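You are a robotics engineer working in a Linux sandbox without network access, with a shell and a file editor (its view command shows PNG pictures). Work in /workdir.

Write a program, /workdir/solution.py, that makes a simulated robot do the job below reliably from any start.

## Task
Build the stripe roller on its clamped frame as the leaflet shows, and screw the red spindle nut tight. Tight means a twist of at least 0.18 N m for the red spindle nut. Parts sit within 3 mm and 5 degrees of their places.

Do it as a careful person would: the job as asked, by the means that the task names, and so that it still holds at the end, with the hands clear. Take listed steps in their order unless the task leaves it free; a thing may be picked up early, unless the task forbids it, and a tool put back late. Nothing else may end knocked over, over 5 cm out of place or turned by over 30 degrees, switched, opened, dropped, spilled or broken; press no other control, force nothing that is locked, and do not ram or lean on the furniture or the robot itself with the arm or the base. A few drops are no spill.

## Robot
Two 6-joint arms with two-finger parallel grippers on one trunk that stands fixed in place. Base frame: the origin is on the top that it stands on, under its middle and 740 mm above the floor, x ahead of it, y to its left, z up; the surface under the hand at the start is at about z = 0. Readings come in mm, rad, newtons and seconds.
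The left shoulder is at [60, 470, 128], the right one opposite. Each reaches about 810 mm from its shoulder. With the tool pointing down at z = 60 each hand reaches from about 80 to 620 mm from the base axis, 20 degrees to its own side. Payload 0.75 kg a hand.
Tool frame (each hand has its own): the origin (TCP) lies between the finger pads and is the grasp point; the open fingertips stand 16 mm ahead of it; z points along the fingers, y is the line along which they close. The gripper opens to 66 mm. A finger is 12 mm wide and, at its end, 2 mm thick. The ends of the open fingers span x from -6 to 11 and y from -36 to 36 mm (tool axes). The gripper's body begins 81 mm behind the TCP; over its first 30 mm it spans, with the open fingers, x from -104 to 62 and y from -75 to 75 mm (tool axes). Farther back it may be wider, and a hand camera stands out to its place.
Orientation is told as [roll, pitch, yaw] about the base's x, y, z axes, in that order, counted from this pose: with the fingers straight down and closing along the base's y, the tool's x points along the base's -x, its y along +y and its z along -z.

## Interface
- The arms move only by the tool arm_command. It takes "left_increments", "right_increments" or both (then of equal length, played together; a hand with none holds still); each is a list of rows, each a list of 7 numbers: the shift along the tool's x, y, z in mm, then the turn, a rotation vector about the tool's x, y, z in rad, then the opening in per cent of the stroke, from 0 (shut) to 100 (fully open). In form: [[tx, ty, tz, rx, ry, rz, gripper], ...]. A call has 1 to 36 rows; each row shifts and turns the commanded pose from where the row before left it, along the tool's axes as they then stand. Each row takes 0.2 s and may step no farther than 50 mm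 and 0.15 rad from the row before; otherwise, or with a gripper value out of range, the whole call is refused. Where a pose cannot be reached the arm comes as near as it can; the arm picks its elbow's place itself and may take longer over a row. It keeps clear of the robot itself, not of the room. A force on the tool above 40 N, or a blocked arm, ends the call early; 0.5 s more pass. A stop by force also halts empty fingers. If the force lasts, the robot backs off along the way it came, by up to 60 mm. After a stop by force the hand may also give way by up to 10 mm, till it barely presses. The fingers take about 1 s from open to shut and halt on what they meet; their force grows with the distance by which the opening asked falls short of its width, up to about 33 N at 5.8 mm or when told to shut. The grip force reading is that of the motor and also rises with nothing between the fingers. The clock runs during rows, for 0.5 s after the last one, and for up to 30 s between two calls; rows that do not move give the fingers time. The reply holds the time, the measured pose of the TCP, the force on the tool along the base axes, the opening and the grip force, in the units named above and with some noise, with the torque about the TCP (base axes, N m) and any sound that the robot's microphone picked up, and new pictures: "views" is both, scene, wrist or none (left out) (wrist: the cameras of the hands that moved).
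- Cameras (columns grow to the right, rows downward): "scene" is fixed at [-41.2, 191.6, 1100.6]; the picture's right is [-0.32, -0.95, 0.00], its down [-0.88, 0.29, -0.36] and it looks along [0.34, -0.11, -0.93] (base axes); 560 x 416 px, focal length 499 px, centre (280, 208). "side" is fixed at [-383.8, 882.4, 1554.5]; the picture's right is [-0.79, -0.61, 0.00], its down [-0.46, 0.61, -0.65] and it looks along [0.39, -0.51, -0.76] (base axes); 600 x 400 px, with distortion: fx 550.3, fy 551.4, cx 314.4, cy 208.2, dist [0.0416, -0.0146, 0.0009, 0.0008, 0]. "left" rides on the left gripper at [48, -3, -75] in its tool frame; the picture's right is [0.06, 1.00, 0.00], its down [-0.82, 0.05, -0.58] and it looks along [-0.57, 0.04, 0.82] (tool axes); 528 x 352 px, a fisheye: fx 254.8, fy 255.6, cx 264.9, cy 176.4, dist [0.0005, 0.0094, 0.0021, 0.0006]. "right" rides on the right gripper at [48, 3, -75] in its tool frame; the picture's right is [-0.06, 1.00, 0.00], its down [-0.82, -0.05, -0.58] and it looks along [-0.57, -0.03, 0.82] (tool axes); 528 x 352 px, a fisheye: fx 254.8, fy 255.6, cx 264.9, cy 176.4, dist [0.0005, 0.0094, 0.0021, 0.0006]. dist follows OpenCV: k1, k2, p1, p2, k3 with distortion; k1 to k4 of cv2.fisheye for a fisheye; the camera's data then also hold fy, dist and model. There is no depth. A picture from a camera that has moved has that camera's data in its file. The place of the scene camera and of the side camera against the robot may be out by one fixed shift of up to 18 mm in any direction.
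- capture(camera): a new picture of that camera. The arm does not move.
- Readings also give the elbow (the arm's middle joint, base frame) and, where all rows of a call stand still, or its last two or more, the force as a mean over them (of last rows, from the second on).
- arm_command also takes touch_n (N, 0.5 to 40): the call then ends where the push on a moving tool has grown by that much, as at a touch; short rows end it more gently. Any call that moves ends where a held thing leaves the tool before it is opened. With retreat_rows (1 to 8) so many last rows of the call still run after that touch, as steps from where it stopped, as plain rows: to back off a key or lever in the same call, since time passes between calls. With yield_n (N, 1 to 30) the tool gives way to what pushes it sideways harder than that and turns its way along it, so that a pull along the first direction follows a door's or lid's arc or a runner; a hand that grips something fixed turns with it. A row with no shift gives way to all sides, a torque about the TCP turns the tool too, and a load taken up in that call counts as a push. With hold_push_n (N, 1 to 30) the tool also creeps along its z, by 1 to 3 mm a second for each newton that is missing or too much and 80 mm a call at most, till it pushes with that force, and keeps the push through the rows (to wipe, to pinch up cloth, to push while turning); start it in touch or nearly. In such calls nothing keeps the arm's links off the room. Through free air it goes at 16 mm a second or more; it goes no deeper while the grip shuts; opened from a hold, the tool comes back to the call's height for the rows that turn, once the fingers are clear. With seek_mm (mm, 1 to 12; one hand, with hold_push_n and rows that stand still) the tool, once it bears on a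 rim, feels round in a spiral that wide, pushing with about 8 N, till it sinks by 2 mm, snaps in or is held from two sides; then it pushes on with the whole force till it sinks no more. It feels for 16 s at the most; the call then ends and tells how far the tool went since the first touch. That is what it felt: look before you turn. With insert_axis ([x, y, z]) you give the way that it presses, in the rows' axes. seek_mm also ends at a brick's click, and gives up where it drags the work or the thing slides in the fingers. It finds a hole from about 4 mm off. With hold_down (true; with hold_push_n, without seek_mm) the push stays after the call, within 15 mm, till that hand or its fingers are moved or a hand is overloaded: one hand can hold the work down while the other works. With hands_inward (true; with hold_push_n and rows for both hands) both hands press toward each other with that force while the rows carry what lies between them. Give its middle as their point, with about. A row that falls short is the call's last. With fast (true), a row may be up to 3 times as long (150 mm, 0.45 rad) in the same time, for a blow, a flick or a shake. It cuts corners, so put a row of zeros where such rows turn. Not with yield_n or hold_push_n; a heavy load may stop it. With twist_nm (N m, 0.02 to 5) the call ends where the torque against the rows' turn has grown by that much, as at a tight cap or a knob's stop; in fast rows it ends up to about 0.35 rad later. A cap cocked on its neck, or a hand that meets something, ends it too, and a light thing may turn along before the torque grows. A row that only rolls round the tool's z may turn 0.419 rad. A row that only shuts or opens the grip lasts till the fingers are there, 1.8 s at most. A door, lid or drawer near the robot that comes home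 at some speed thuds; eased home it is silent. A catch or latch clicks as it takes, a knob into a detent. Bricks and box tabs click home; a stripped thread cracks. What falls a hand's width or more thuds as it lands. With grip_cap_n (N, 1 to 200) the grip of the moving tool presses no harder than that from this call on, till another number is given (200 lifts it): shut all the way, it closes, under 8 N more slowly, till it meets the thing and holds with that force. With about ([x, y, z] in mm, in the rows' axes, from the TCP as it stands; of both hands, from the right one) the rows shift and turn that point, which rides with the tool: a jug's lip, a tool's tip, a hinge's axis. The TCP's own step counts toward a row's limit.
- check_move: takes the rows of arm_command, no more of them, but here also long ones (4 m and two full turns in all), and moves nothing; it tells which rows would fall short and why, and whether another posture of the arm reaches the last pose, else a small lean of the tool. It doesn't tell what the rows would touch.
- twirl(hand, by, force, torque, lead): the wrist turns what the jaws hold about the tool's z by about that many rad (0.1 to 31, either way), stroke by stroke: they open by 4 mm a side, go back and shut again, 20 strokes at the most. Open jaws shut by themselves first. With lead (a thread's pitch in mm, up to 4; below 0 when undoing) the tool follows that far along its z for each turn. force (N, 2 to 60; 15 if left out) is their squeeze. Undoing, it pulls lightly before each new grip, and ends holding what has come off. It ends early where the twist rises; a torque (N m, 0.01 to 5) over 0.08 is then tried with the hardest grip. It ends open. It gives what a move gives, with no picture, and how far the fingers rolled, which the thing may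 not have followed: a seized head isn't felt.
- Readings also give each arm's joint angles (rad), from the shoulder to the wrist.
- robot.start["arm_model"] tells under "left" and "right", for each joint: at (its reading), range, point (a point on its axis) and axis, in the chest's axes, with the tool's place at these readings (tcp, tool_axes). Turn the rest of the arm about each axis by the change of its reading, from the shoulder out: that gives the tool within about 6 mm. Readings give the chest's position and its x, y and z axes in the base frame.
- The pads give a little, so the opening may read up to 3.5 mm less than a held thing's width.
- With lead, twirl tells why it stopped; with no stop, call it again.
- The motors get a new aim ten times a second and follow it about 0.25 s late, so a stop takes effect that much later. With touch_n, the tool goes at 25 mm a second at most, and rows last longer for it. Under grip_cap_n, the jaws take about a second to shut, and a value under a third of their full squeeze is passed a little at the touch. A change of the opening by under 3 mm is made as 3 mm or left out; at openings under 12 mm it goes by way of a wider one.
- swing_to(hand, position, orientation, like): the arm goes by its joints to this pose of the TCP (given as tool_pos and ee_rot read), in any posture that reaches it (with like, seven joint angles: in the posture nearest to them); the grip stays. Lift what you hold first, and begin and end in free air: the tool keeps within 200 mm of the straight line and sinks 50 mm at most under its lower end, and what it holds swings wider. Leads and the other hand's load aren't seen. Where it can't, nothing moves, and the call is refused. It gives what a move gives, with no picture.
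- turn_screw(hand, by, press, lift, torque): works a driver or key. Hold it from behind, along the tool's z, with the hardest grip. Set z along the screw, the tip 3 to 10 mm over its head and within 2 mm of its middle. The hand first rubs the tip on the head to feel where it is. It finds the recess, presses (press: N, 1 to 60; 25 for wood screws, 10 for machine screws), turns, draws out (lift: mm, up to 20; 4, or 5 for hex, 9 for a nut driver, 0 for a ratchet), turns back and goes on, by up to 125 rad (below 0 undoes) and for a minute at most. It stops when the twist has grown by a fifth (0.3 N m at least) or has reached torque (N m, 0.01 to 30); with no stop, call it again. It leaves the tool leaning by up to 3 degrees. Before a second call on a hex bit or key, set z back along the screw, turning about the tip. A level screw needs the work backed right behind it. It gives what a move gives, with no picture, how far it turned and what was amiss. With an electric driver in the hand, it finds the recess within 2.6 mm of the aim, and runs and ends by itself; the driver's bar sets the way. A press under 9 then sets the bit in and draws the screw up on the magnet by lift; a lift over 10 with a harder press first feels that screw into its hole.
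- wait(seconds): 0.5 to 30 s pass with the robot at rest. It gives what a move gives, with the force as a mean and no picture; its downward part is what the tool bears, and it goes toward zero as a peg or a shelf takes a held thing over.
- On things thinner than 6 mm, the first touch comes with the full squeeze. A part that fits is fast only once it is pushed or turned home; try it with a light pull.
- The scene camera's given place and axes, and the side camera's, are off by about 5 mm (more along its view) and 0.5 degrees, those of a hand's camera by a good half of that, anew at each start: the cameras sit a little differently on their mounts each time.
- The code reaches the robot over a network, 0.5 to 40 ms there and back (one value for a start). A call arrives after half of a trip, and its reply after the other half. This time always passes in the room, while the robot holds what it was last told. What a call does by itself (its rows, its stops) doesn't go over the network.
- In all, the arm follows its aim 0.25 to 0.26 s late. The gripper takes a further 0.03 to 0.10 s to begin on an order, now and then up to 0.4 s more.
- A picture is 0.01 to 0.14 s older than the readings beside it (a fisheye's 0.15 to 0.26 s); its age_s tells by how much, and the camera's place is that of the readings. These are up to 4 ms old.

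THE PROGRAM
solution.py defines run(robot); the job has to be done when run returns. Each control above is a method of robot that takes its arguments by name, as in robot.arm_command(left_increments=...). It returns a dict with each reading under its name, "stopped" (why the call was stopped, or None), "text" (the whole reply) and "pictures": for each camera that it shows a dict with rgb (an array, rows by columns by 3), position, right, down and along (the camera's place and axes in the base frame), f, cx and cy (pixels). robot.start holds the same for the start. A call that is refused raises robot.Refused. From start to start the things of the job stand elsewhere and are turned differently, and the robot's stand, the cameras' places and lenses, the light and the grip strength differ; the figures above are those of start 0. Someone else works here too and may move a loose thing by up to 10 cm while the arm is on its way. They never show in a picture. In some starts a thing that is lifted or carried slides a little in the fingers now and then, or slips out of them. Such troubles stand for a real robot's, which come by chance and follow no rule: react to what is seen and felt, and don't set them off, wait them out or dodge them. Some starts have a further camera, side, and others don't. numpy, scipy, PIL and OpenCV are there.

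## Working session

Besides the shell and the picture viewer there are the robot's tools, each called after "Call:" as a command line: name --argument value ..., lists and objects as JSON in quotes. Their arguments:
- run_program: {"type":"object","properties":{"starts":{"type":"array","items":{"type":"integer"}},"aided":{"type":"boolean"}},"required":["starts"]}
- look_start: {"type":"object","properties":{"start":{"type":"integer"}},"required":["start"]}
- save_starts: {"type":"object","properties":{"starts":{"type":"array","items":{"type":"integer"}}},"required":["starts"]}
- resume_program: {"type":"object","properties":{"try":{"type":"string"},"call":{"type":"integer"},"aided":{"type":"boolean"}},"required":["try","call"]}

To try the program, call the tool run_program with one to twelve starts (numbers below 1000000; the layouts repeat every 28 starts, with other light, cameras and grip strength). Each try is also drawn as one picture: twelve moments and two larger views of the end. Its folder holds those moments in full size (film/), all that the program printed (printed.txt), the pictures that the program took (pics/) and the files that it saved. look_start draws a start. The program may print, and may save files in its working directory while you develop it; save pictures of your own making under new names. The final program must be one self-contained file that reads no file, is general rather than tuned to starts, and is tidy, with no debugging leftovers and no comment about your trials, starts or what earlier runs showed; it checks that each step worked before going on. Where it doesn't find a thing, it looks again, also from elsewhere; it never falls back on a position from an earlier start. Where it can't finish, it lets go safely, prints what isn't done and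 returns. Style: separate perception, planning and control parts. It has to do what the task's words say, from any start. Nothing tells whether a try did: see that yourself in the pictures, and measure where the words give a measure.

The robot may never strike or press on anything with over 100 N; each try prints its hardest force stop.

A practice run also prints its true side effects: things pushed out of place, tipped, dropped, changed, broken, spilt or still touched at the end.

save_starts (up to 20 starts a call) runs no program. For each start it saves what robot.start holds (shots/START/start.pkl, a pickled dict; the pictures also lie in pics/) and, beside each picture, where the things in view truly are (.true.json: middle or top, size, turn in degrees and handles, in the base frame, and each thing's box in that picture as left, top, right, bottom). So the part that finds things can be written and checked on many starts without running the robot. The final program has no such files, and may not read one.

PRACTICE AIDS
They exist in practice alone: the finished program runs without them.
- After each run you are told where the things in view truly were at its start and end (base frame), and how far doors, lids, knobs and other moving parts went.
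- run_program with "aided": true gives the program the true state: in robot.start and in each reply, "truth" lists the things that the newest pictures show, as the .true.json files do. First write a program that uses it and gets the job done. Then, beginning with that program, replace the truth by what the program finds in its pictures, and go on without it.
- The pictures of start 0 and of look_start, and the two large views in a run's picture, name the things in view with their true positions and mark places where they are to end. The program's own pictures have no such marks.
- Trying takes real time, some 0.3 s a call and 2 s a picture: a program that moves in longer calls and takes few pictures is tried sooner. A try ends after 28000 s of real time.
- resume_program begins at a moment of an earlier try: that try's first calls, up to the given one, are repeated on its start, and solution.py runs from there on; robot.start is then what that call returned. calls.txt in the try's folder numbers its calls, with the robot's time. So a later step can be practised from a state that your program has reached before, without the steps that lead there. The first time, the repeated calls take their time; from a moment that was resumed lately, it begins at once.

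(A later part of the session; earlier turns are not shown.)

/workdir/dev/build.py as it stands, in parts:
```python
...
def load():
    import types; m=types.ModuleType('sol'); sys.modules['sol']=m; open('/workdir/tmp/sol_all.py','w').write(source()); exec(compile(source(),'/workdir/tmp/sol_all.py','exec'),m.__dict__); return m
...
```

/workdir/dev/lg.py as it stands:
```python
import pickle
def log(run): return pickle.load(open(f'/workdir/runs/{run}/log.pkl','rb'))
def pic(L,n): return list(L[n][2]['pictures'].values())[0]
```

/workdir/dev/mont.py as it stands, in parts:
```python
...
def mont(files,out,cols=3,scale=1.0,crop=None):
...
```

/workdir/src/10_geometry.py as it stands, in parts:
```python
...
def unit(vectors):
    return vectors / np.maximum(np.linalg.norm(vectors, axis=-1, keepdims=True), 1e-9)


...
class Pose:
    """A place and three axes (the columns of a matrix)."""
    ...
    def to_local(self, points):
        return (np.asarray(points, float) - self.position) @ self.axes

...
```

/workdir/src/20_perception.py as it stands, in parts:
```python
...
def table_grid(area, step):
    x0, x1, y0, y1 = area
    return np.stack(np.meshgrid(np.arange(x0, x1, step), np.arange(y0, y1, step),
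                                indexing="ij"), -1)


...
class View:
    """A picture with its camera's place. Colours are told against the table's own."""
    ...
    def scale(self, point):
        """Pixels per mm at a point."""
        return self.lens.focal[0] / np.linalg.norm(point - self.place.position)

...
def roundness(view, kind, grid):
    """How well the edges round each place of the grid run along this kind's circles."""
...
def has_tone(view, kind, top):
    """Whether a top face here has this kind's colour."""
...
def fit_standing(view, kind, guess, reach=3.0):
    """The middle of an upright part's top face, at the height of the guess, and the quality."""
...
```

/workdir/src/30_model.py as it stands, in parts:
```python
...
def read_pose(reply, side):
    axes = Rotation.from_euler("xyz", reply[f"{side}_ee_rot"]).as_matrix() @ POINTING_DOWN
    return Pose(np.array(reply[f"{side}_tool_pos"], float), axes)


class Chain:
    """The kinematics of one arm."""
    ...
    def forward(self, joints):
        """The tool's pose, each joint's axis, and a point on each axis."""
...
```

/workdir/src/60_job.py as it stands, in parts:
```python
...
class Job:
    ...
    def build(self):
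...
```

```bash
cd /workdir; cp solution.py tmp/sol_015.py; show(){ n=$(grep -n "$2" runs/015_start$1/trace.txt | sed -n ${4:-1}p | cut -d: -f1); echo "--- start $1"; sed -n "$((n-$3)),$((n))p" runs/015_start$1/trace.txt | cut -c1-190 | sed 's/{.grip_cap_n.: 200.0}//'; }; show 4 "fingers missed" 13; show 11 "fingers missed" 10; show 5 "fingers missed" 13; show 21 "fingers missed" 13;  show 21 "fingers missed" 13 2
```

```text
--- start 4
 #261 pic scene
    choose == orange end disc [ 57.12 -80.23  10.  ] right tilt 0.0 room 16.6 open 62.0
 #262 t511 r n14 [59.2, -80.3, 54.9] op66.0 g0.1 F[0.3, 1.1, 3.7] Tz-0.03   
 #263 t512 r n2 [59.7, -80.6, 53.6] op61.9 g0.1 F[0.0, -1.0, 0.9] Tz-0.02   
 #264 pic right
 #265 t514 r n5 [56.8, -73.6, 30.5] op61.9 g0.1 F[0.0, -0.2, 3.0] Tz0.07   
    slide miss [-2.08 -1.67  1.6 ] [ 0.21  0.09 -0.03] trim [-3.1   4.49  0.  ] z 34.4
 #266 t516 r n5 [54.7, -76.9, 21.5] op61.9 g0.1 F[-0.4, 0.3, 2.5] Tz0.07   
    slide miss [-0.13  1.45 -0.42] [ 0.09 -0.04  0.02] trim [-5.18  2.82  1.6 ] z 25.4
 #267 t517 r n4 [54.7, -76.9, 20.1] op61.9 g0.0 F[1.0, 0.9, 3.2] Tz0.04   
    slide miss [-0.17  1.43 -6.02] [ 0.09 -0.03  0.03] trim [-5.31  4.27  1.19] z 24.0
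 #268 t518 r n5 [55.0, -76.9, 58.6] op61.9 g0.1 F[0.5, 0.8, -4.1] Tz-0.01   
    slide miss [ 0.44  1.94 -2.43] [ 0.6  -0.02 -0.35] trim [-3.19  2.56  0.  ] z 62.4
Trying again: the fingers missed the orange end disc
--- start 11
 #282 t557 r n2 [228.7, -359.4, 64.2] op51.9 g0.1 F[-0.9, -0.9, 2.2] Tz0.11   
 #283 pic right
 #284 t559 r n5 [235.3, -360.2, 42.2] op51.9 g0.1 F[0.1, 0.3, 2.9] Tz0.18   
    slide miss [-1.53 -1.15 -0.68] [ 0.17  0.15 -0.28] trim [ 4.95 -1.68  0.  ] z 35.8
 #285 t560 r n4 [234.3, -362.2, 30.6] op51.9 g0.1 F[-1.8, -6.7, 19.5] Tz0.61   
    slide miss [0.44 0.95 0.19] [-0.4  -0.54  0.1 ] trim [ 3.43 -2.83 -0.68] z 23.9
 #286 t562 r n5 [235.9, -363.1, 30.8] op51.9 g0.1 F[-1.7, -6.0, 17.9] Tz0.6  stopped in row 5 (right hand): the force on the tool passed its limit at 41 N (the readings are from after the st
    slide miss [0. 0. 0.] [0. 0. 0.] trim [ 3.87 -1.89 -0.5 ] z 24.2
 #287 t564 r n4 [234.1, -362.0, 63.9] op51.9 g0.1 F[-0.1, -0.1, -4.1] Tz-0.13   
    slide miss [-1.41  0.68  1.5 ] [ 0.33  0.31 -0.34] trim [ 2.32 -1.13 -0.  ] z 57.6
Trying again: the fingers missed the red spindle nut
--- start 5
 #119 pic right
    height_on_spindle seated narrow blue ring 0.0
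 #120 pic scene
    choose == long white spacer [470.03  38.85  20.  ] right tilt 0.4 room 12.1 open 48.0
 #121 t257 r n16 [471.6, 39.0, 68.9] op66.0 g0.1 F[3.9, 4.7, 1.7] Tz0.01   
 #122 t258 r n2 [471.3, 39.2, 68.7] op48.0 g0.1 F[0.5, -0.2, 1.4] Tz-0.01   
 #123 pic right
 #124 t260 r n5 [466.5, 34.2, 27.5] op48.0 g0.1 F[10.6, 14.7, -2.3] Tz-0.03   
    slide miss [ 1.93  3.56 16.38] [ 1.35 -0.94 -0.01] trim [-2.17 -0.92  0.  ] z 24.4
 #125 t263 r n13 [469.8, 38.8, 32.6] op48.0 g0.1 F[6.9, 7.5, 0.9] Tz0.02   
    slide miss [-1.33 -1.09 -6.74] [-0.11  0.07  0.25] trim [-0.24  2.64 14.  ] z 29.5
 #126 t265 r n5 [470.5, 38.0, 61.4] op48.0 g0.2 F[2.2, 4.1, -3.6] Tz0.01   
    slide miss [-2.34 -0.44  6.45] [ 0.27  0.3  -0.18] trim [-0.15  1.59  0.  ] z 58.3
Trying again: the fingers missed the long white spacer
--- start 21
 #195 pic scene
    choose == wide yellow ring [476.72  85.41  26.  ] left tilt 0.0 room 17.4 open 66.0
 #196 t377 r n11 [300.7, -479.2, 301.3] op65.5 g0.0 F[5.0, -0.3, 2.7] Tz-0.02   
 #197 t381 l n20 [477.7, 78.6, 66.2] op65.9 g0.1 F[-10.8, 10.0, -2.5] Tz0.03   
 #198 pic left
 #199 t383 l n4 [474.0, 81.8, 38.9] op65.9 g0.0 F[4.5, -4.0, 1.2] Tz-0.01   
    slide miss [ 1.92 -2.36  3.5 ] [-0.81 -0.38  0.14] trim [-2.53  2.39  0.  ] z 38.5
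 #200 t385 l n6 [474.8, 80.1, 31.8] op65.9 g0.0 F[5.2, -5.0, 1.9] Tz-0.01   
    slide miss [ 1.15 -0.67 -0.4 ] [-0.11 -0.02  0.23] trim [-0.61  0.03  3.5 ] z 31.4
 #201 t386 l n4 [476.8, 79.0, 29.7] op65.9 g0.0 F[2.1, -1.8, 1.7] Tz-0.02   
    slide miss [-0.83  0.4  -5.3 ] [ 0.36  0.33 -0.04] trim [ 0.54 -0.64  3.1 ] z 29.3
 #202 t388 l n5 [476.4, 80.7, 60.2] op65.9 g0.0 F[0.9, -1.3, -5.0] Tz0.0   
    slide miss [-0.51 -1.25  6.24] [-0.54 -0.32 -0.05] trim [ 0.33 -0.38  0.  ] z 59.8
Trying again: the fingers missed the wide yellow ring
--- start 21
 #238 t454 r n14 [100.6, -41.1, 59.3] op65.9 g0.2 F[-1.1, -6.8, 0.3] Tz0.02   
 #239 t454 r n2 [100.7, -39.8, 58.5] op61.9 g0.1 F[0.5, -6.1, 0.3] Tz-0.04   
 #240 pic right
 #241 t456 r n5 [98.9, -40.7, 36.4] op61.9 g0.2 F[0.2, -0.6, 3.2] Tz0.02   
    slide miss [-0.2   0.76 -0.07] [ 0.04  0.25 -0.03] trim [-1.98  0.17  0.  ] z 36.1
 #242 t458 r n4 [99.0, -39.4, 25.4] op61.9 g0.0 F[0.4, 0.7, 2.7] Tz-0.03   
    slide miss [-0.45 -0.51 -0.05] [0.05 0.29 0.04] trim [-2.19  0.93 -0.07] z 25.1
 #243 t459 r n4 [97.6, -40.9, 18.2] op61.9 g0.1 F[0.5, 1.3, 2.7] Tz0.02   
    slide miss [0.85 0.96 0.11] [0.03 0.02 0.09] trim [-2.63  0.42 -0.12] z 17.9
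 #244 t461 r n2 [97.6, -41.1, 17.9] op0.0 g22.0 F[0.2, -1.5, 1.6] Tz-0.01   
 #245 t463 r n2 [97.6, -41.5, 17.5] op62.3 g0.0 F[0.1, -1.5, 1.6] Tz-0.03   
 #246 t464 r n5 [98.4, -42.3, 55.5] op62.3 g0.0 F[-0.2, 0.7, -4.1] Tz0.0   
    slide miss [0.6  2.31 4.86] [ 0.61  0.07 -0.14] trim [-1.58  0.25 -0.  ] z 55.1
Trying again: the fingers missed the orange end disc
```

```bash
cd /workdir; for s in 1 5 10 16 21 27; do n=$(grep -n "not where it was" runs/015_start$s/trace.txt | head -1 | cut -d: -f1); echo "--- $s line $n"; sed -n "$((n-4)),$((n+4))p" runs/015_start$s/trace.txt | grep "choose\|pic\|Trying" | cut -c1-150; done
```

```text
--- 1 line 349
 #206 pic left
Trying again: the orange end disc is not where it was
 #208 pic scene
    choose == orange end disc [426.73   7.2   10.  ] right tilt 0.2 room 17.5 open 62.0
--- 5 line 54
    choose == orange end disc [154.76  66.58  10.  ] right tilt 0.0 room 64.8 open 62.0
 #35 pic right
Trying again: the orange end disc is not where it was
    choose == orange end disc [ 105.89 -196.15   10.  ] right tilt 0.0 room 59.5 open 62.0
 #37 pic right
--- 10 line 54
    choose == orange end disc [ 426.32 -186.97   10.  ] right tilt 0.0 room 18.2 open 62.0
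 #35 pic right
Trying again: the orange end disc is not where it was
    choose == orange end disc [ 435.08 -248.91   10.  ] right tilt 0.0 room 17.7 open 62.0
 #37 pic right
--- 16 line 217
 #129 pic scene
    choose == narrow blue ring [101.02 -45.74  13.  ] right tilt 0.0 room 17.0 open 66.0
 #131 pic right
Trying again: the narrow blue ring is not where it was
 #133 pic scene
    choose == narrow blue ring [101.03 -45.86  13.  ] right tilt 0.0 room 17.0 open 66.0
--- 21 line 424
Trying again: the fingers missed the orange end disc
    choose == orange end disc [ 93.11 -32.98  10.  ] right tilt 0.0 room 16.7 open 62.0
 #248 pic right
Trying again: the orange end disc is not where it was
    choose == orange end disc [  65.66 -128.83   10.  ] right tilt 0.0 room 20.4 open 62.0
 #250 pic right
--- 27 line 116
 #70 pic scene
    choose == wide yellow ring [326.28 -38.67  26.  ] right tilt 0.0 room 21.6 open 66.0
 #72 pic right
Trying again: the wide yellow ring is not where it was
 #74 pic scene
    choose == wide yellow ring [299.09  39.7   26.  ] right tilt 0.0 room 16.9 open 66.0
```

```bash
cd /workdir; python3 - <<'E'
import sys; sys.path.insert(0,'dev')
from lg import *; from mont import mont
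import numpy as np
a=log('015_start4'); b=log('015_start11'); c=log('015_start16')
print(a[267][2]['text'][:1500]); print(np.round(a[267][1]['right_increments'],2))
for n in (265,266,267): print(a[n][2]['right_joint angles'])
mont([pic(a,264)['rgb'],pic(b,283)['rgb'],pic(c,131)['rgb'],pic(a,261)['rgb']],'tmp/m.png',2,1.2)
E
grep -h find_held runs/015*/trace.txt | python3 -c "
import sys,re,numpy as np
for l in sys.stdin:
    v=[float(x) for x in re.findall(r'-?\d+\.\d*',l)]
    if 'NONE' in l or abs(v[0]-v[5])>2.2 or abs(v[2]-v[7])>3.5 or abs(v[3]-v[8])>3.5: print(l.rstrip())
"; grep -c seek_mm runs/015*/trace.txt | tr '\n' ' '; grep "choose == red" runs/015_start11/trace.txt | head -2; ls runs/015_start11/film
```

```text
t: 517.0
left_tool_pos: [297.1, 465.9, 303.8]
left_ee_rot: [-0.049, 0.049, -0.016]
left_ft_force: [-0.3, 0.4, 0.6]
left_wrist_torque: [0.03, 0.01, -0.03]
left_opening: 65.8
left_finger_force: 0.0
left_joint angles: [-0.023, -0.34, 0.0, 1.667, 0.049, 1.866, -0.026]
left_elbow: [15.8, 468.9, 431.0]
right_tool_pos: [54.7, -76.9, 20.1]
right_ee_rot: [0.031, -0.045, -0.244]
right_ft_force: [1.0, 0.9, 3.2]
right_wrist_torque: [-0.22, -0.11, 0.04]
right_opening: 61.9
right_finger_force: 0.0
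right_joint angles: [1.611, 0.305, 0.0, 1.895, -0.065, 0.923, 1.892]
right_elbow: [54.1, -323.1, 396.0]
right joints allow a turn about the tool's z of: [1.047, 0.0]
chest position: [0.0, 0.1, 128.0]
chest axes: [[1.0, 0.0, 0.0], [0.0, 1.0, 0.0], [0.0, 0.0, 1.0]]
[[ 0.61  1.21  2.78 -0.    0.   -0.   93.94]
 [ 0.12 -0.15  2.33  0.    0.   -0.   93.94]
 [ 0.12 -0.15  2.33  0.    0.   -0.   93.94]
 [ 0.    0.    0.    0.    0.    0.   93.94]]
[1.607, 0.297, 0.0, 1.868, -0.066, 0.963, 1.888]
[1.611, 0.302, 0.0, 1.894, -0.065, 0.929, 1.892]
[1.611, 0.305, 0.0, 1.895, -0.065, 0.923, 1.892]
    find_held expected [4.5  0.   7.75] [22.34  0.25] got [4.95 0.33 6.59] [26.33  0.25] q0.73
    find_held expected [4.86 0.   3.94] [22.24  0.18] got [ 8.4   0.27 -2.86] [21.87  0.18] q0.72
    find_held expected [4.9  0.   3.47] [22.35  0.15] got [ 7.87  0.57 -1.22] [21.9   0.15] q0.72
    find_held expected [1.98 0.   1.8 ] [ 0.14 -0.04] got [ 0.35 -0.13  0.32] [-8.09 -0.04] q0.74
    find_held expected [2.61 0.   1.77] [0.05 0.06] got [ 0.75 -0.11  0.76] [-9.63  0.06] q0.71
    find_held expected [3.41 0.   7.93] [22.53  0.03] got [4.95 0.05 7.46] [35.26  0.03] q0.77
    find_held expected [ 3.71  0.   -0.32] [11.34  0.28] got [ 2.03 -0.08  3.02] [7.38 0.28] q0.76
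    find_held expected [2.93 0.   6.82] [0.07 0.16] got [ 2.55  0.09 10.85] [-0.77  0.16] q0.71
    find_held expected [3.27 0.   8.45] [22.37  0.02] got [4.45 0.15 7.68] [35.38  0.02] q0.69
    find_held expected [2.64 0.   9.44] [22.35 -0.05] got [ 2.92 -0.14  9.7 ] [26.05 -0.05] q0.95
    find_held expected [3.03 0.   1.99] [-0.18 -0.04] got [ 1.83 -0.01  1.45] [-9.46 -0.04] q0.69
    find_held expected [0.11 0.   4.11] [-36.81  -0.07] got [-4.15 -0.29  8.61] [-41.51  -0.07] q0.69
runs/015_start1/trace.txt:0 runs/015_start10/trace.txt:0 runs/015_start11/trace.txt:0 runs/015_start16/trace.txt:0 runs/015_start21/trace.txt:0 runs/015_start23/trace.txt:0 runs/015_start24/trace.txt:1 runs/015_start26/trace.txt:0 runs/015_start27/trace.txt:0 runs/015_start3/trace.txt:0 runs/015_start4/trace.txt:0 runs/015_start5/trace.txt:0     choose == red spindle nut [ 237.05 -360.71   16.  ] right tilt -0.55 room 20.1 open 52.4
    choose == red spindle nut [ 237.07 -360.54   16.  ] right tilt -0.55 room 19.9 open 52.4
00_0s.png
01_20s.png
02_62s.png
03_118s.png
04_149s.png
05_200s.png
06_252s.png
07_321s.png
08_399s.png
09_478s.png
10_602s.png
11_662s.png
```

View /workdir/tmp/m.png

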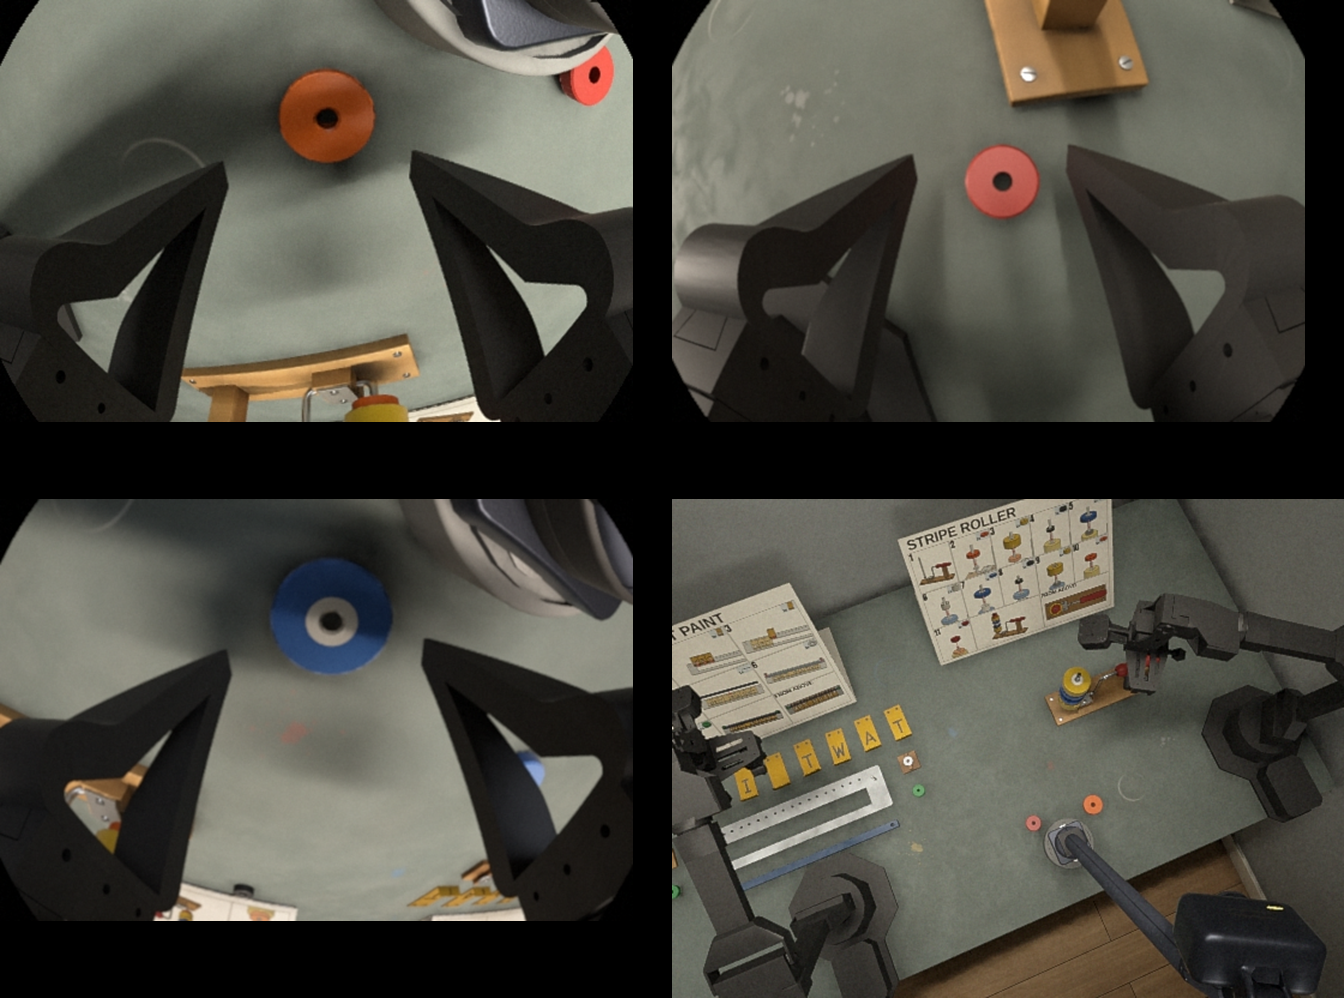

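```bash
cd /workdir; cat > tmp/z.py <<'E'
import sys,pickle; sys.path.insert(0,'dev')
from lg import *; import build, numpy as np, cv2
np.set_printoptions(precision=2,suppress=True,linewidth=200)
S=build.load()
b=log('015_start11')
for n in (282,284,285,286):
    r=b[n][2]; print(n,r['right_tool_pos'],r['right_ee_rot'],r['right_ft_force'],r['right_wrist_torque'],r['right_joint angles'],[v for k,v in r.items() if 'right joints allow' in k])
r=b[285][2]; r0=b[284][2]; F=np.array(r['right_ft_force'])-r0['right_ft_force']; T=(np.array(r['right_wrist_torque'])-r0['right_wrist_torque'])*1000
P=S.read_pose(r,'right'); p0=np.cross(F,T)/(F@F); print('F',F,'T',T,'F.T',F@T/np.linalg.norm(F))
for t in range(0,260,30):
    w=P.position+p0+t*S.unit(F); print(w,P.to_local(w))
ch=S.Chain(b[0][2]['arm_model']['right']); q=np.array(r['right_joint angles'])[S.MOVING_JOINTS]; print(ch.forward(q)[2], P.axes)
d=pickle.load(open('runs/015_start11/views.pkl','rb'))[283]; print(d['layout'])
a=log('015_start4')
for n in (263,265,266,267):
    r=a[n][2]; print(n,r['right_tool_pos'],r['right_ft_force'],r['right_wrist_torque'],[v for k,v in r.items() if 'right joints allow' in k])
c=log('015_start16'); d=pickle.load(open('runs/015_start16/views.pkl','rb'))[131]; v=S.View(pic(c,131),S.Pose(d['pos'],d['axes']))
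top=np.array([101.,-45.7,13]); grid=S.table_grid((top[0]-40,top[0]+41,top[1]-40,top[1]+41),2.0); print(S.roundness(v,S.BLUE,grid).max(),S.fit_standing(v,S.BLUE,top),S.has_tone(v,S.BLUE,top),v.scale(top))
for dx in (-1,0,1): print([round(S.fit_standing(v,S.BLUE,top+[dx,dy,0])[1],2) for dy in (-1,0,1)])
E
python3 tmp/z.py
```

```text
282 [228.7, -359.4, 64.2] [-0.096, 0.6, -1.852] [-0.9, -0.9, 2.2] [0.08, 0.15, 0.11] [-0.016, -0.426, 0.0, 2.716, 0.773, 0.949, 1.309] [[1.745, -4.363]]
284 [235.3, -360.2, 42.2] [-0.093, 0.598, -1.855] [0.1, 0.3, 2.9] [0.06, 0.11, 0.18] [-0.019, -0.316, 0.0, 2.737, 0.85, 0.855, 1.189] [[0.0, -0.175]]
285 [234.3, -362.2, 30.6] [-0.107, 0.606, -1.873] [-1.8, -6.7, 19.5] [-0.29, 1.09, 0.61] [-0.04, -0.26, 0.0, 2.754, 0.899, 0.827, 1.11] [[0.0, 0.0]]
286 [235.9, -363.1, 30.8] [-0.098, 0.609, -1.888] [-1.7, -6.0, 17.9] [-0.61, 1.34, 0.6] [-0.047, -0.265, 0.0, 2.761, 0.913, 0.813, 1.107] [[0.0, 0.0]]
F [-1.9 -7.  16.6] T [-350.  980.  430.] F.T 52.05497643506269
[ 175.56 -377.41   17.46] [-33.79 -52.05  -1.88]
[ 172.41 -389.01   44.95] [-28.   -54.75 -31.2 ]
[ 169.26 -400.6    72.44] [-22.21 -57.45 -60.51]
[ 166.12 -412.19   99.93] [-16.42 -60.15 -89.82]
[ 162.97 -423.78  127.42] [ -10.63  -62.85 -119.13]
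[ 159.82 -435.38  154.91] [  -4.83  -65.55 -148.44]
[ 156.68 -446.97  182.4 ] [   0.96  -68.25 -177.75]
[ 153.53 -458.56  209.89] [   6.75  -70.95 -207.06]
[ 150.38 -470.15  237.38] [  12.54  -73.65 -236.38]
[[  60.   -470.     80.  ]
 [  60.   -470.    128.  ]
 [  40.42 -469.19  433.3 ]
 [ 160.89 -474.03  273.79]
 [ 221.17 -476.46  194.04]
 [ 228.12 -416.35  108.59]] [[ 0.24  0.97  0.07]
 [ 0.78 -0.24  0.57]
 [ 0.57 -0.09 -0.82]]
((array([ 282.91, -207.45]), np.float64(1.5739776606009976)), [(array([443.53, -56.48]), np.float64(-0.10471975511965978)), (array([468., 506.]), np.float64(0.0))])
263 [59.7, -80.6, 53.6] [0.0, -1.0, 0.9] [-0.05, 0.05, -0.02] [[1.047, -2.094]]
265 [56.8, -73.6, 30.5] [0.0, -0.2, 3.0] [-0.22, -0.06, 0.07] [[1.047, 0.0]]
266 [54.7, -76.9, 21.5] [-0.4, 0.3, 2.5] [-0.25, -0.06, 0.07] [[1.047, 0.0]]
267 [54.7, -76.9, 20.1] [1.0, 0.9, 3.2] [-0.22, -0.11, 0.04] [[1.047, 0.0]]
0.82207215 (array([101.66, -45.91,  13.  ]), 0.4757122052335188) True 1.942287473740234
[0.51, 0.45, 0.49]
[0.45, 0.48, 0.45]
[0.47, 0.48, 0.47]
```

View /workdir/runs/015_start11/film/10_602s.png

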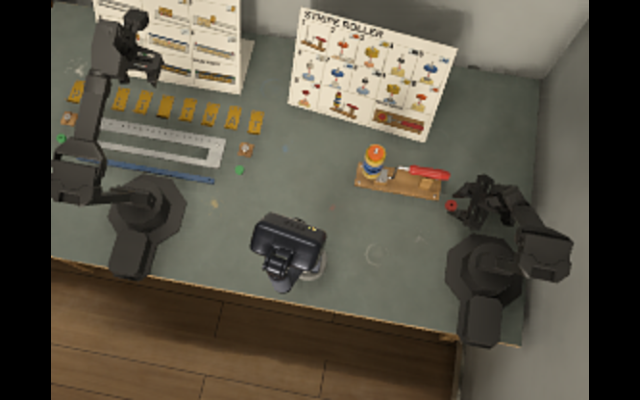

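```bash
cd /workdir; cat > tmp/z.py <<'E'
import sys,pickle; sys.path.insert(0,'dev')
from lg import *; import build, numpy as np, cv2
np.set_printoptions(precision=2,suppress=True,linewidth=200)
S=build.load()
b=log('015_start11'); ch=S.Chain(b[0][2]['arm_model']['right']); print(ch.low,ch.high)
for n in (282,284,285,286,287):
    r=b[n][2]; q=np.array(r['right_joint angles'])[S.MOVING_JOINTS]; tool,ax,pt=ch.forward(q)
    F=np.array(r['right_ft_force']); T=np.array(r['right_wrist_torque'])
    print(n,q,(ax*(T+np.cross(tool.position-pt,F)/1000)).sum(1))
# all replies in which the guard allowed little turning
import glob
for f in sorted(glob.glob('runs/01[45]*/log.pkl')):
    L=pickle.load(open(f,'rb'))
    for n,(name,kw,r) in enumerate(L):
        for side in ('left','right'):
            v=r.get(f"{side} joints allow a turn about the tool's z of")
            if v and v[0]-v[1]<3.2 and name=='arm_command' and side+'_increments' in kw and r[side+'_tool_pos'][2]<24 and r[side+'_opening']>45 and not kw.get('grip_cap_n'): print(f[5:16],n,side,r[side+'_tool_pos'],v,np.array(r[side+'_joint angles'])[S.MOVING_JOINTS],r[side+'_ft_force'])
E
python3 tmp/z.py | cut -c1-170
```

```text
[-3.05 -1.82  0.03 -3.05 -1.83 -3.05] [3.05 1.22 3.11 3.05 2.2  3.05]
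282 [-0.02 -0.43  2.72  0.77  0.95  1.31] [ 0.06 -0.16 -0.05  0.    0.38 -0.  ]
284 [-0.02 -0.32  2.74  0.85  0.85  1.19] [ 0.22 -0.4  -0.53  0.16  0.37 -0.08]
285 [-0.04 -0.26  2.75  0.9   0.83  1.11] [-0.36 -2.09 -2.   -0.1   1.57  0.11]
286 [-0.05 -0.27  2.76  0.91  0.81  1.11] [-0.28 -1.61 -1.56 -0.32  1.39  0.22]
287 [-0.03 -0.41  2.7   0.77  0.95  1.3 ] [-0.14  0.6   0.89 -0.33 -0.35  0.04]
014_start19 207 right [203.3, -389.2, 20.5] [1.396, 0.0] [ 0.64 -0.19  2.58 -0.13  0.97 -0.48] [1.0, -0.4, 3.0]
015_start21 243 right [97.6, -40.9, 18.2] [1.571, -0.175] [ 1.5   0.44  1.68 -0.05  1.06  1.17] [0.5, 1.3, 2.7]
015_start21 245 right [97.6, -41.5, 17.5] [1.571, -0.175] [ 1.5   0.44  1.68 -0.05  1.06  1.17] [0.1, -1.5, 1.6]
015_start26 272 right [229.5, -509.3, 19.3] [0.873, -0.873] [-0.24 -0.33  2.68  0.02  0.78 -0.15] [0.8, 0.0, 4.1]
015_start3/ 193 right [122.8, -337.5, 23.7] [0.698, -1.222] [ 1.07 -0.13  2.55  0.05  1.1  -0.03] [1.1, 0.6, 2.9]
015_start3/ 194 right [122.3, -337.2, 15.6] [0.698, -1.047] [ 1.06 -0.11  2.56  0.06  1.06 -0.03] [-0.3, 1.4, 3.4]
015_start4/ 52 right [220.7, -417.3, 23.9] [0.698, -0.524] [ 0.37 -0.37  2.7  -0.06  0.79  0.14] [1.0, -0.4, 3.3]
015_start4/ 53 right [219.9, -418.1, 17.2] [0.698, -0.524] [ 0.37 -0.35  2.71 -0.07  0.76  0.14] [-0.4, -0.1, 3.4]
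015_start4/ 266 right [54.7, -76.9, 21.5] [1.047, 0.0] [ 1.61  0.3   1.89 -0.07  0.93  1.89] [-0.4, 0.3, 2.5]
015_start4/ 267 right [54.7, -76.9, 20.1] [1.047, 0.0] [ 1.61  0.3   1.9  -0.07  0.92  1.89] [1.0, 0.9, 3.2]
015_start4/ 272 right [54.6, -75.0, 21.7] [1.047, 0.0] [ 1.61  0.31  1.88 -0.07  0.94  1.9 ] [0.1, 0.4, 3.2]
015_start4/ 273 right [54.6, -75.5, 21.3] [1.047, 0.0] [ 1.61  0.31  1.89 -0.07  0.94  1.9 ] [0.0, 1.7, 2.0]
015_start4/ 274 right [52.2, -77.0, 22.2] [1.047, 0.0] [ 1.62  0.3   1.89 -0.07  0.94  1.9 ] [0.4, 3.1, -3.3]
015_start4/ 278 right [54.8, -75.7, 20.5] [1.047, 0.0] [ 1.61  0.31  1.89 -0.06  0.93  1.89] [-0.6, 0.9, 3.2]
015_start4/ 279 right [54.8, -75.5, 18.9] [1.047, 0.0] [ 1.61  0.31  1.89 -0.06  0.92  1.89] [0.3, 0.5, 2.3]
015_start4/ 284 right [55.0, -74.2, 20.5] [1.047, 0.0] [ 1.61  0.31  1.88 -0.07  0.93  1.89] [0.0, -0.1, 3.7]
015_start4/ 285 right [55.1, -74.3, 20.0] [1.047, 0.0] [ 1.61  0.31  1.88 -0.07  0.93  1.89] [0.4, 0.4, 2.8]
015_start4/ 291 right [55.0, -75.6, 21.4] [1.047, 0.0] [ 1.61  0.3   1.89 -0.06  0.93  1.89] [-0.6, 0.9, 4.2]
015_start4/ 297 right [54.1, -75.4, 22.7] [1.047, 0.0] [ 1.61  0.3   1.89 -0.07  0.93  1.89] [-0.5, 1.5, 2.6]
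015_start4/ 303 right [56.5, -75.3, 23.3] [1.047, 0.0] [ 1.61  0.3   1.89 -0.07  0.94  1.89] [0.1, 1.5, 2.7]
015_start4/ 309 right [55.1, -76.7, 23.0] [1.047, 0.0] [ 1.61  0.3   1.88 -0.06  0.94  1.89] [0.8, -0.2, 1.8]
```

```bash
cd /workdir; ls; ls src dev; wc -l src/*; cat src/00_head* src/10_geometry*
```

```text
dev
pics
runs
shots
solution.py
src
start0
tmp
dev:
an.py
build.py
dry.py
dry2.py
e1.py
e2.py
e3.py
e4.py
ed.py
explib.py
fric.py
held_data.py
kfit.py
kfit2.py
kin.py
lg.py
mont.py
obs.py
plot.py
replay.py
show_tp.py
t_fix.py
t_held.py
t_leaf.py
t_parts.py
t_plan.py
t_seat.py
t_views.py
wrap.py
x1.py
x2.py

src:
00_head.py
10_geometry.py
20_perception.py
30_model.py
40_planning.py
50_control.py
60_job.py
   66 src/00_head.py
  116 src/10_geometry.py
  494 src/20_perception.py
  270 src/30_model.py
  293 src/40_planning.py
  221 src/50_control.py
  411 src/60_job.py
 1871 total
"""Build the stripe roller on its clamped frame and screw the spindle nut tight.

Lengths are in mm and angles in rad, in the base frame unless said otherwise.
The file has five parts: geometry, perception, the model of the arms, planning and control.
"""
import heapq
import itertools
import math
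from dataclasses import dataclass, field, replace

import cv2
import numpy as np
from scipy import ndimage
from scipy.spatial.transform import Rotation


@dataclass(frozen=True)
class Kind:
    """A sort of part: an upright cylinder with a bore. hue is its tint against the table."""
    name: str
    radius: float
    height: float
    bore: float
    hub: float = 0.0
    hue: float = None


ORANGE = Kind("orange end disc", 20.0, 10.0, 4.5, hue=-38.0)
YELLOW = Kind("wide yellow ring", 26.5, 26.0, 4.5, hub=11.0, hue=-80.0)
BLUE = Kind("narrow blue ring", 26.5, 13.0, 4.5, hub=11.0, hue=126.0)
BLACK = Kind("short black spacer", 13.0, 10.0, 4.5)
WHITE = Kind("long white spacer", 13.0, 20.0, 4.5)
NUT = Kind("red spindle nut", 15.2, 16.0, 3.85, hue=0.0)
CHAMFER = 1.3
KINDS = (YELLOW, BLUE, ORANGE, NUT, WHITE, BLACK)

# The leaflet's order, from the collar up.
STEPS = (ORANGE, YELLOW, BLACK, BLUE, WHITE, BLUE, BLACK, YELLOW, ORANGE, NUT)

# The frame, along its board from the board's middle, and above the table.
BOARD_HALF = np.array([120.0, 35.5])
BOARD_TOP = 12.0
SPINDLE_ALONG = 80.5
SPINDLE_RADIUS = 4.0
COLLAR_TOP = 42.0
SPINDLE_SHOULDER = 178.0
THREAD_START = 187.5
SPINDLE_TOP = 199.0
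HANDLE_ALONG = (-130.0, -16.0)
HANDLE_HEIGHT = 110.0

# A leaflet stands like a tent.
LEAFLET_HALF_WIDTH = 210.0
LEAFLET_DEPTH = 227.0
LEAFLET_HEIGHT = 312.0

# The part of the table where things are looked for: x from, x to, y from, y to.
WORK_AREA = (-10.0, 600.0, -630.0, 330.0)

# The robot.
POST_FOOT = 48.0
ARM_BASES = {"left": np.array([60.0, 470.0]), "right": np.array([60.0, -470.0])}
ARM_FOOT = 105.0
FINGERTIP = 16.0
FULL_OPENING = 66.0


# --------------------------------------------------------------------------------------
# Geometry
# --------------------------------------------------------------------------------------

UP = np.array([0.0, 0.0, 1.0])
POINTING_DOWN = np.diag([-1.0, 1.0, -1.0])


def rotation(vector):
    """The matrix of a rotation vector."""
    x, y, z = vector
    angle = math.sqrt(x * x + y * y + z * z)
    if angle < 1e-12:
        return np.eye(3)
    x, y, z = x / angle, y / angle, z / angle
    c, s = math.cos(angle), math.sin(angle)
    t = 1.0 - c
    return np.array([[t * x * x + c, t * x * y - s * z, t * x * z + s * y],
                     [t * x * y + s * z, t * y * y + c, t * y * z - s * x],
                     [t * x * z - s * y, t * y * z + s * x, t * z * z + c]])


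def rotation_vector(matrix):
    return Rotation.from_matrix(matrix).as_rotvec()


def turn_between(a, b):
    """The smallest rotation that takes one unit vector to another."""
    return rotation(unit(np.cross(a, b)) * math.acos(np.clip(a @ b, -1.0, 1.0)))


def orthonormal(matrix):
    u, _, vt = np.linalg.svd(matrix)
    return u @ vt


def unit(vectors):
    return vectors / np.maximum(np.linalg.norm(vectors, axis=-1, keepdims=True), 1e-9)


def at_height(xy, z):
    xy = np.asarray(xy, float)[..., :2]
    return np.concatenate([xy, np.broadcast_to(z, xy.shape[:-1])[..., None]], -1)


def heading(angle):
    """Level unit vectors at these angles from the x axis."""
    return np.stack([np.cos(angle), np.sin(angle), np.zeros_like(angle)], -1)


def around(count):
    return heading(np.linspace(0.0, 2 * np.pi, count, endpoint=False))


def distance_xy(a, b):
    return float(np.hypot(a[0] - b[0], a[1] - b[1]))


@dataclass
class Pose:
    """A place and three axes (the columns of a matrix)."""
    position: np.ndarray
    axes: np.ndarray

    def to_world(self, points):
        return self.position + np.asarray(points, float) @ self.axes.T

    def to_local(self, points):
        return (np.asarray(points, float) - self.position) @ self.axes

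    def carrying(self, local):
        return Pose(self.to_world(local.position), self.axes @ local.axes)

    def seeing(self, other):
        return Pose(self.to_local(other.position), self.axes.T @ other.axes)

    def shifted(self, shift):
        return Pose(self.position + shift, self.axes)


class Lens:
    """Turns points in a camera's axes into pixels, and pixels into rays."""

    def __init__(self, picture):
        self.focal = np.array([picture["f"], picture.get("fy", picture["f"])])
        self.centre = np.array([picture["cx"], picture["cy"]]) - 0.5
        self.fisheye = picture.get("model") == "fisheye"
        self.k = np.array(picture.get("dist", [0.0] * 5), float)

    def _fisheye_gain(self, angle):
        k, t = self.k, angle * angle
        return 1 + t * (k[0] + t * (k[1] + t * (k[2] + t * k[3])))

    def pixels(self, points):
        if self.fisheye:
            off_axis = np.hypot(points[..., 0], points[..., 1]) + 1e-9
            angle = np.arctan2(off_axis, points[..., 2])
            flat = points[..., :2] * (angle * self._fisheye_gain(angle) / off_axis)[..., None]
        else:
            k = self.k
            x, y = (points[..., i] / np.maximum(points[..., 2], 1.0) for i in (0, 1))
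            r = x * x + y * y
            gain = 1 + r * (k[0] + r * (k[1] + r * k[4]))
            flat = np.stack([x * gain + 2 * k[2] * x * y + k[3] * (r + 2 * x * x),
                             y * gain + k[2] * (r + 2 * y * y) + 2 * k[3] * x * y], -1)
        return flat * self.focal + self.centre

    def fisheye_rays(self, pixels):
        flat = (np.asarray(pixels, float) - self.centre) / self.focal
        seen = np.linalg.norm(flat, axis=-1, keepdims=True) + 1e-9
        angle = seen
        for _ in range(8):
            angle = seen / self._fisheye_gain(angle)
        return np.concatenate([flat * np.sin(angle) / seen, np.cos(angle)], -1)
```

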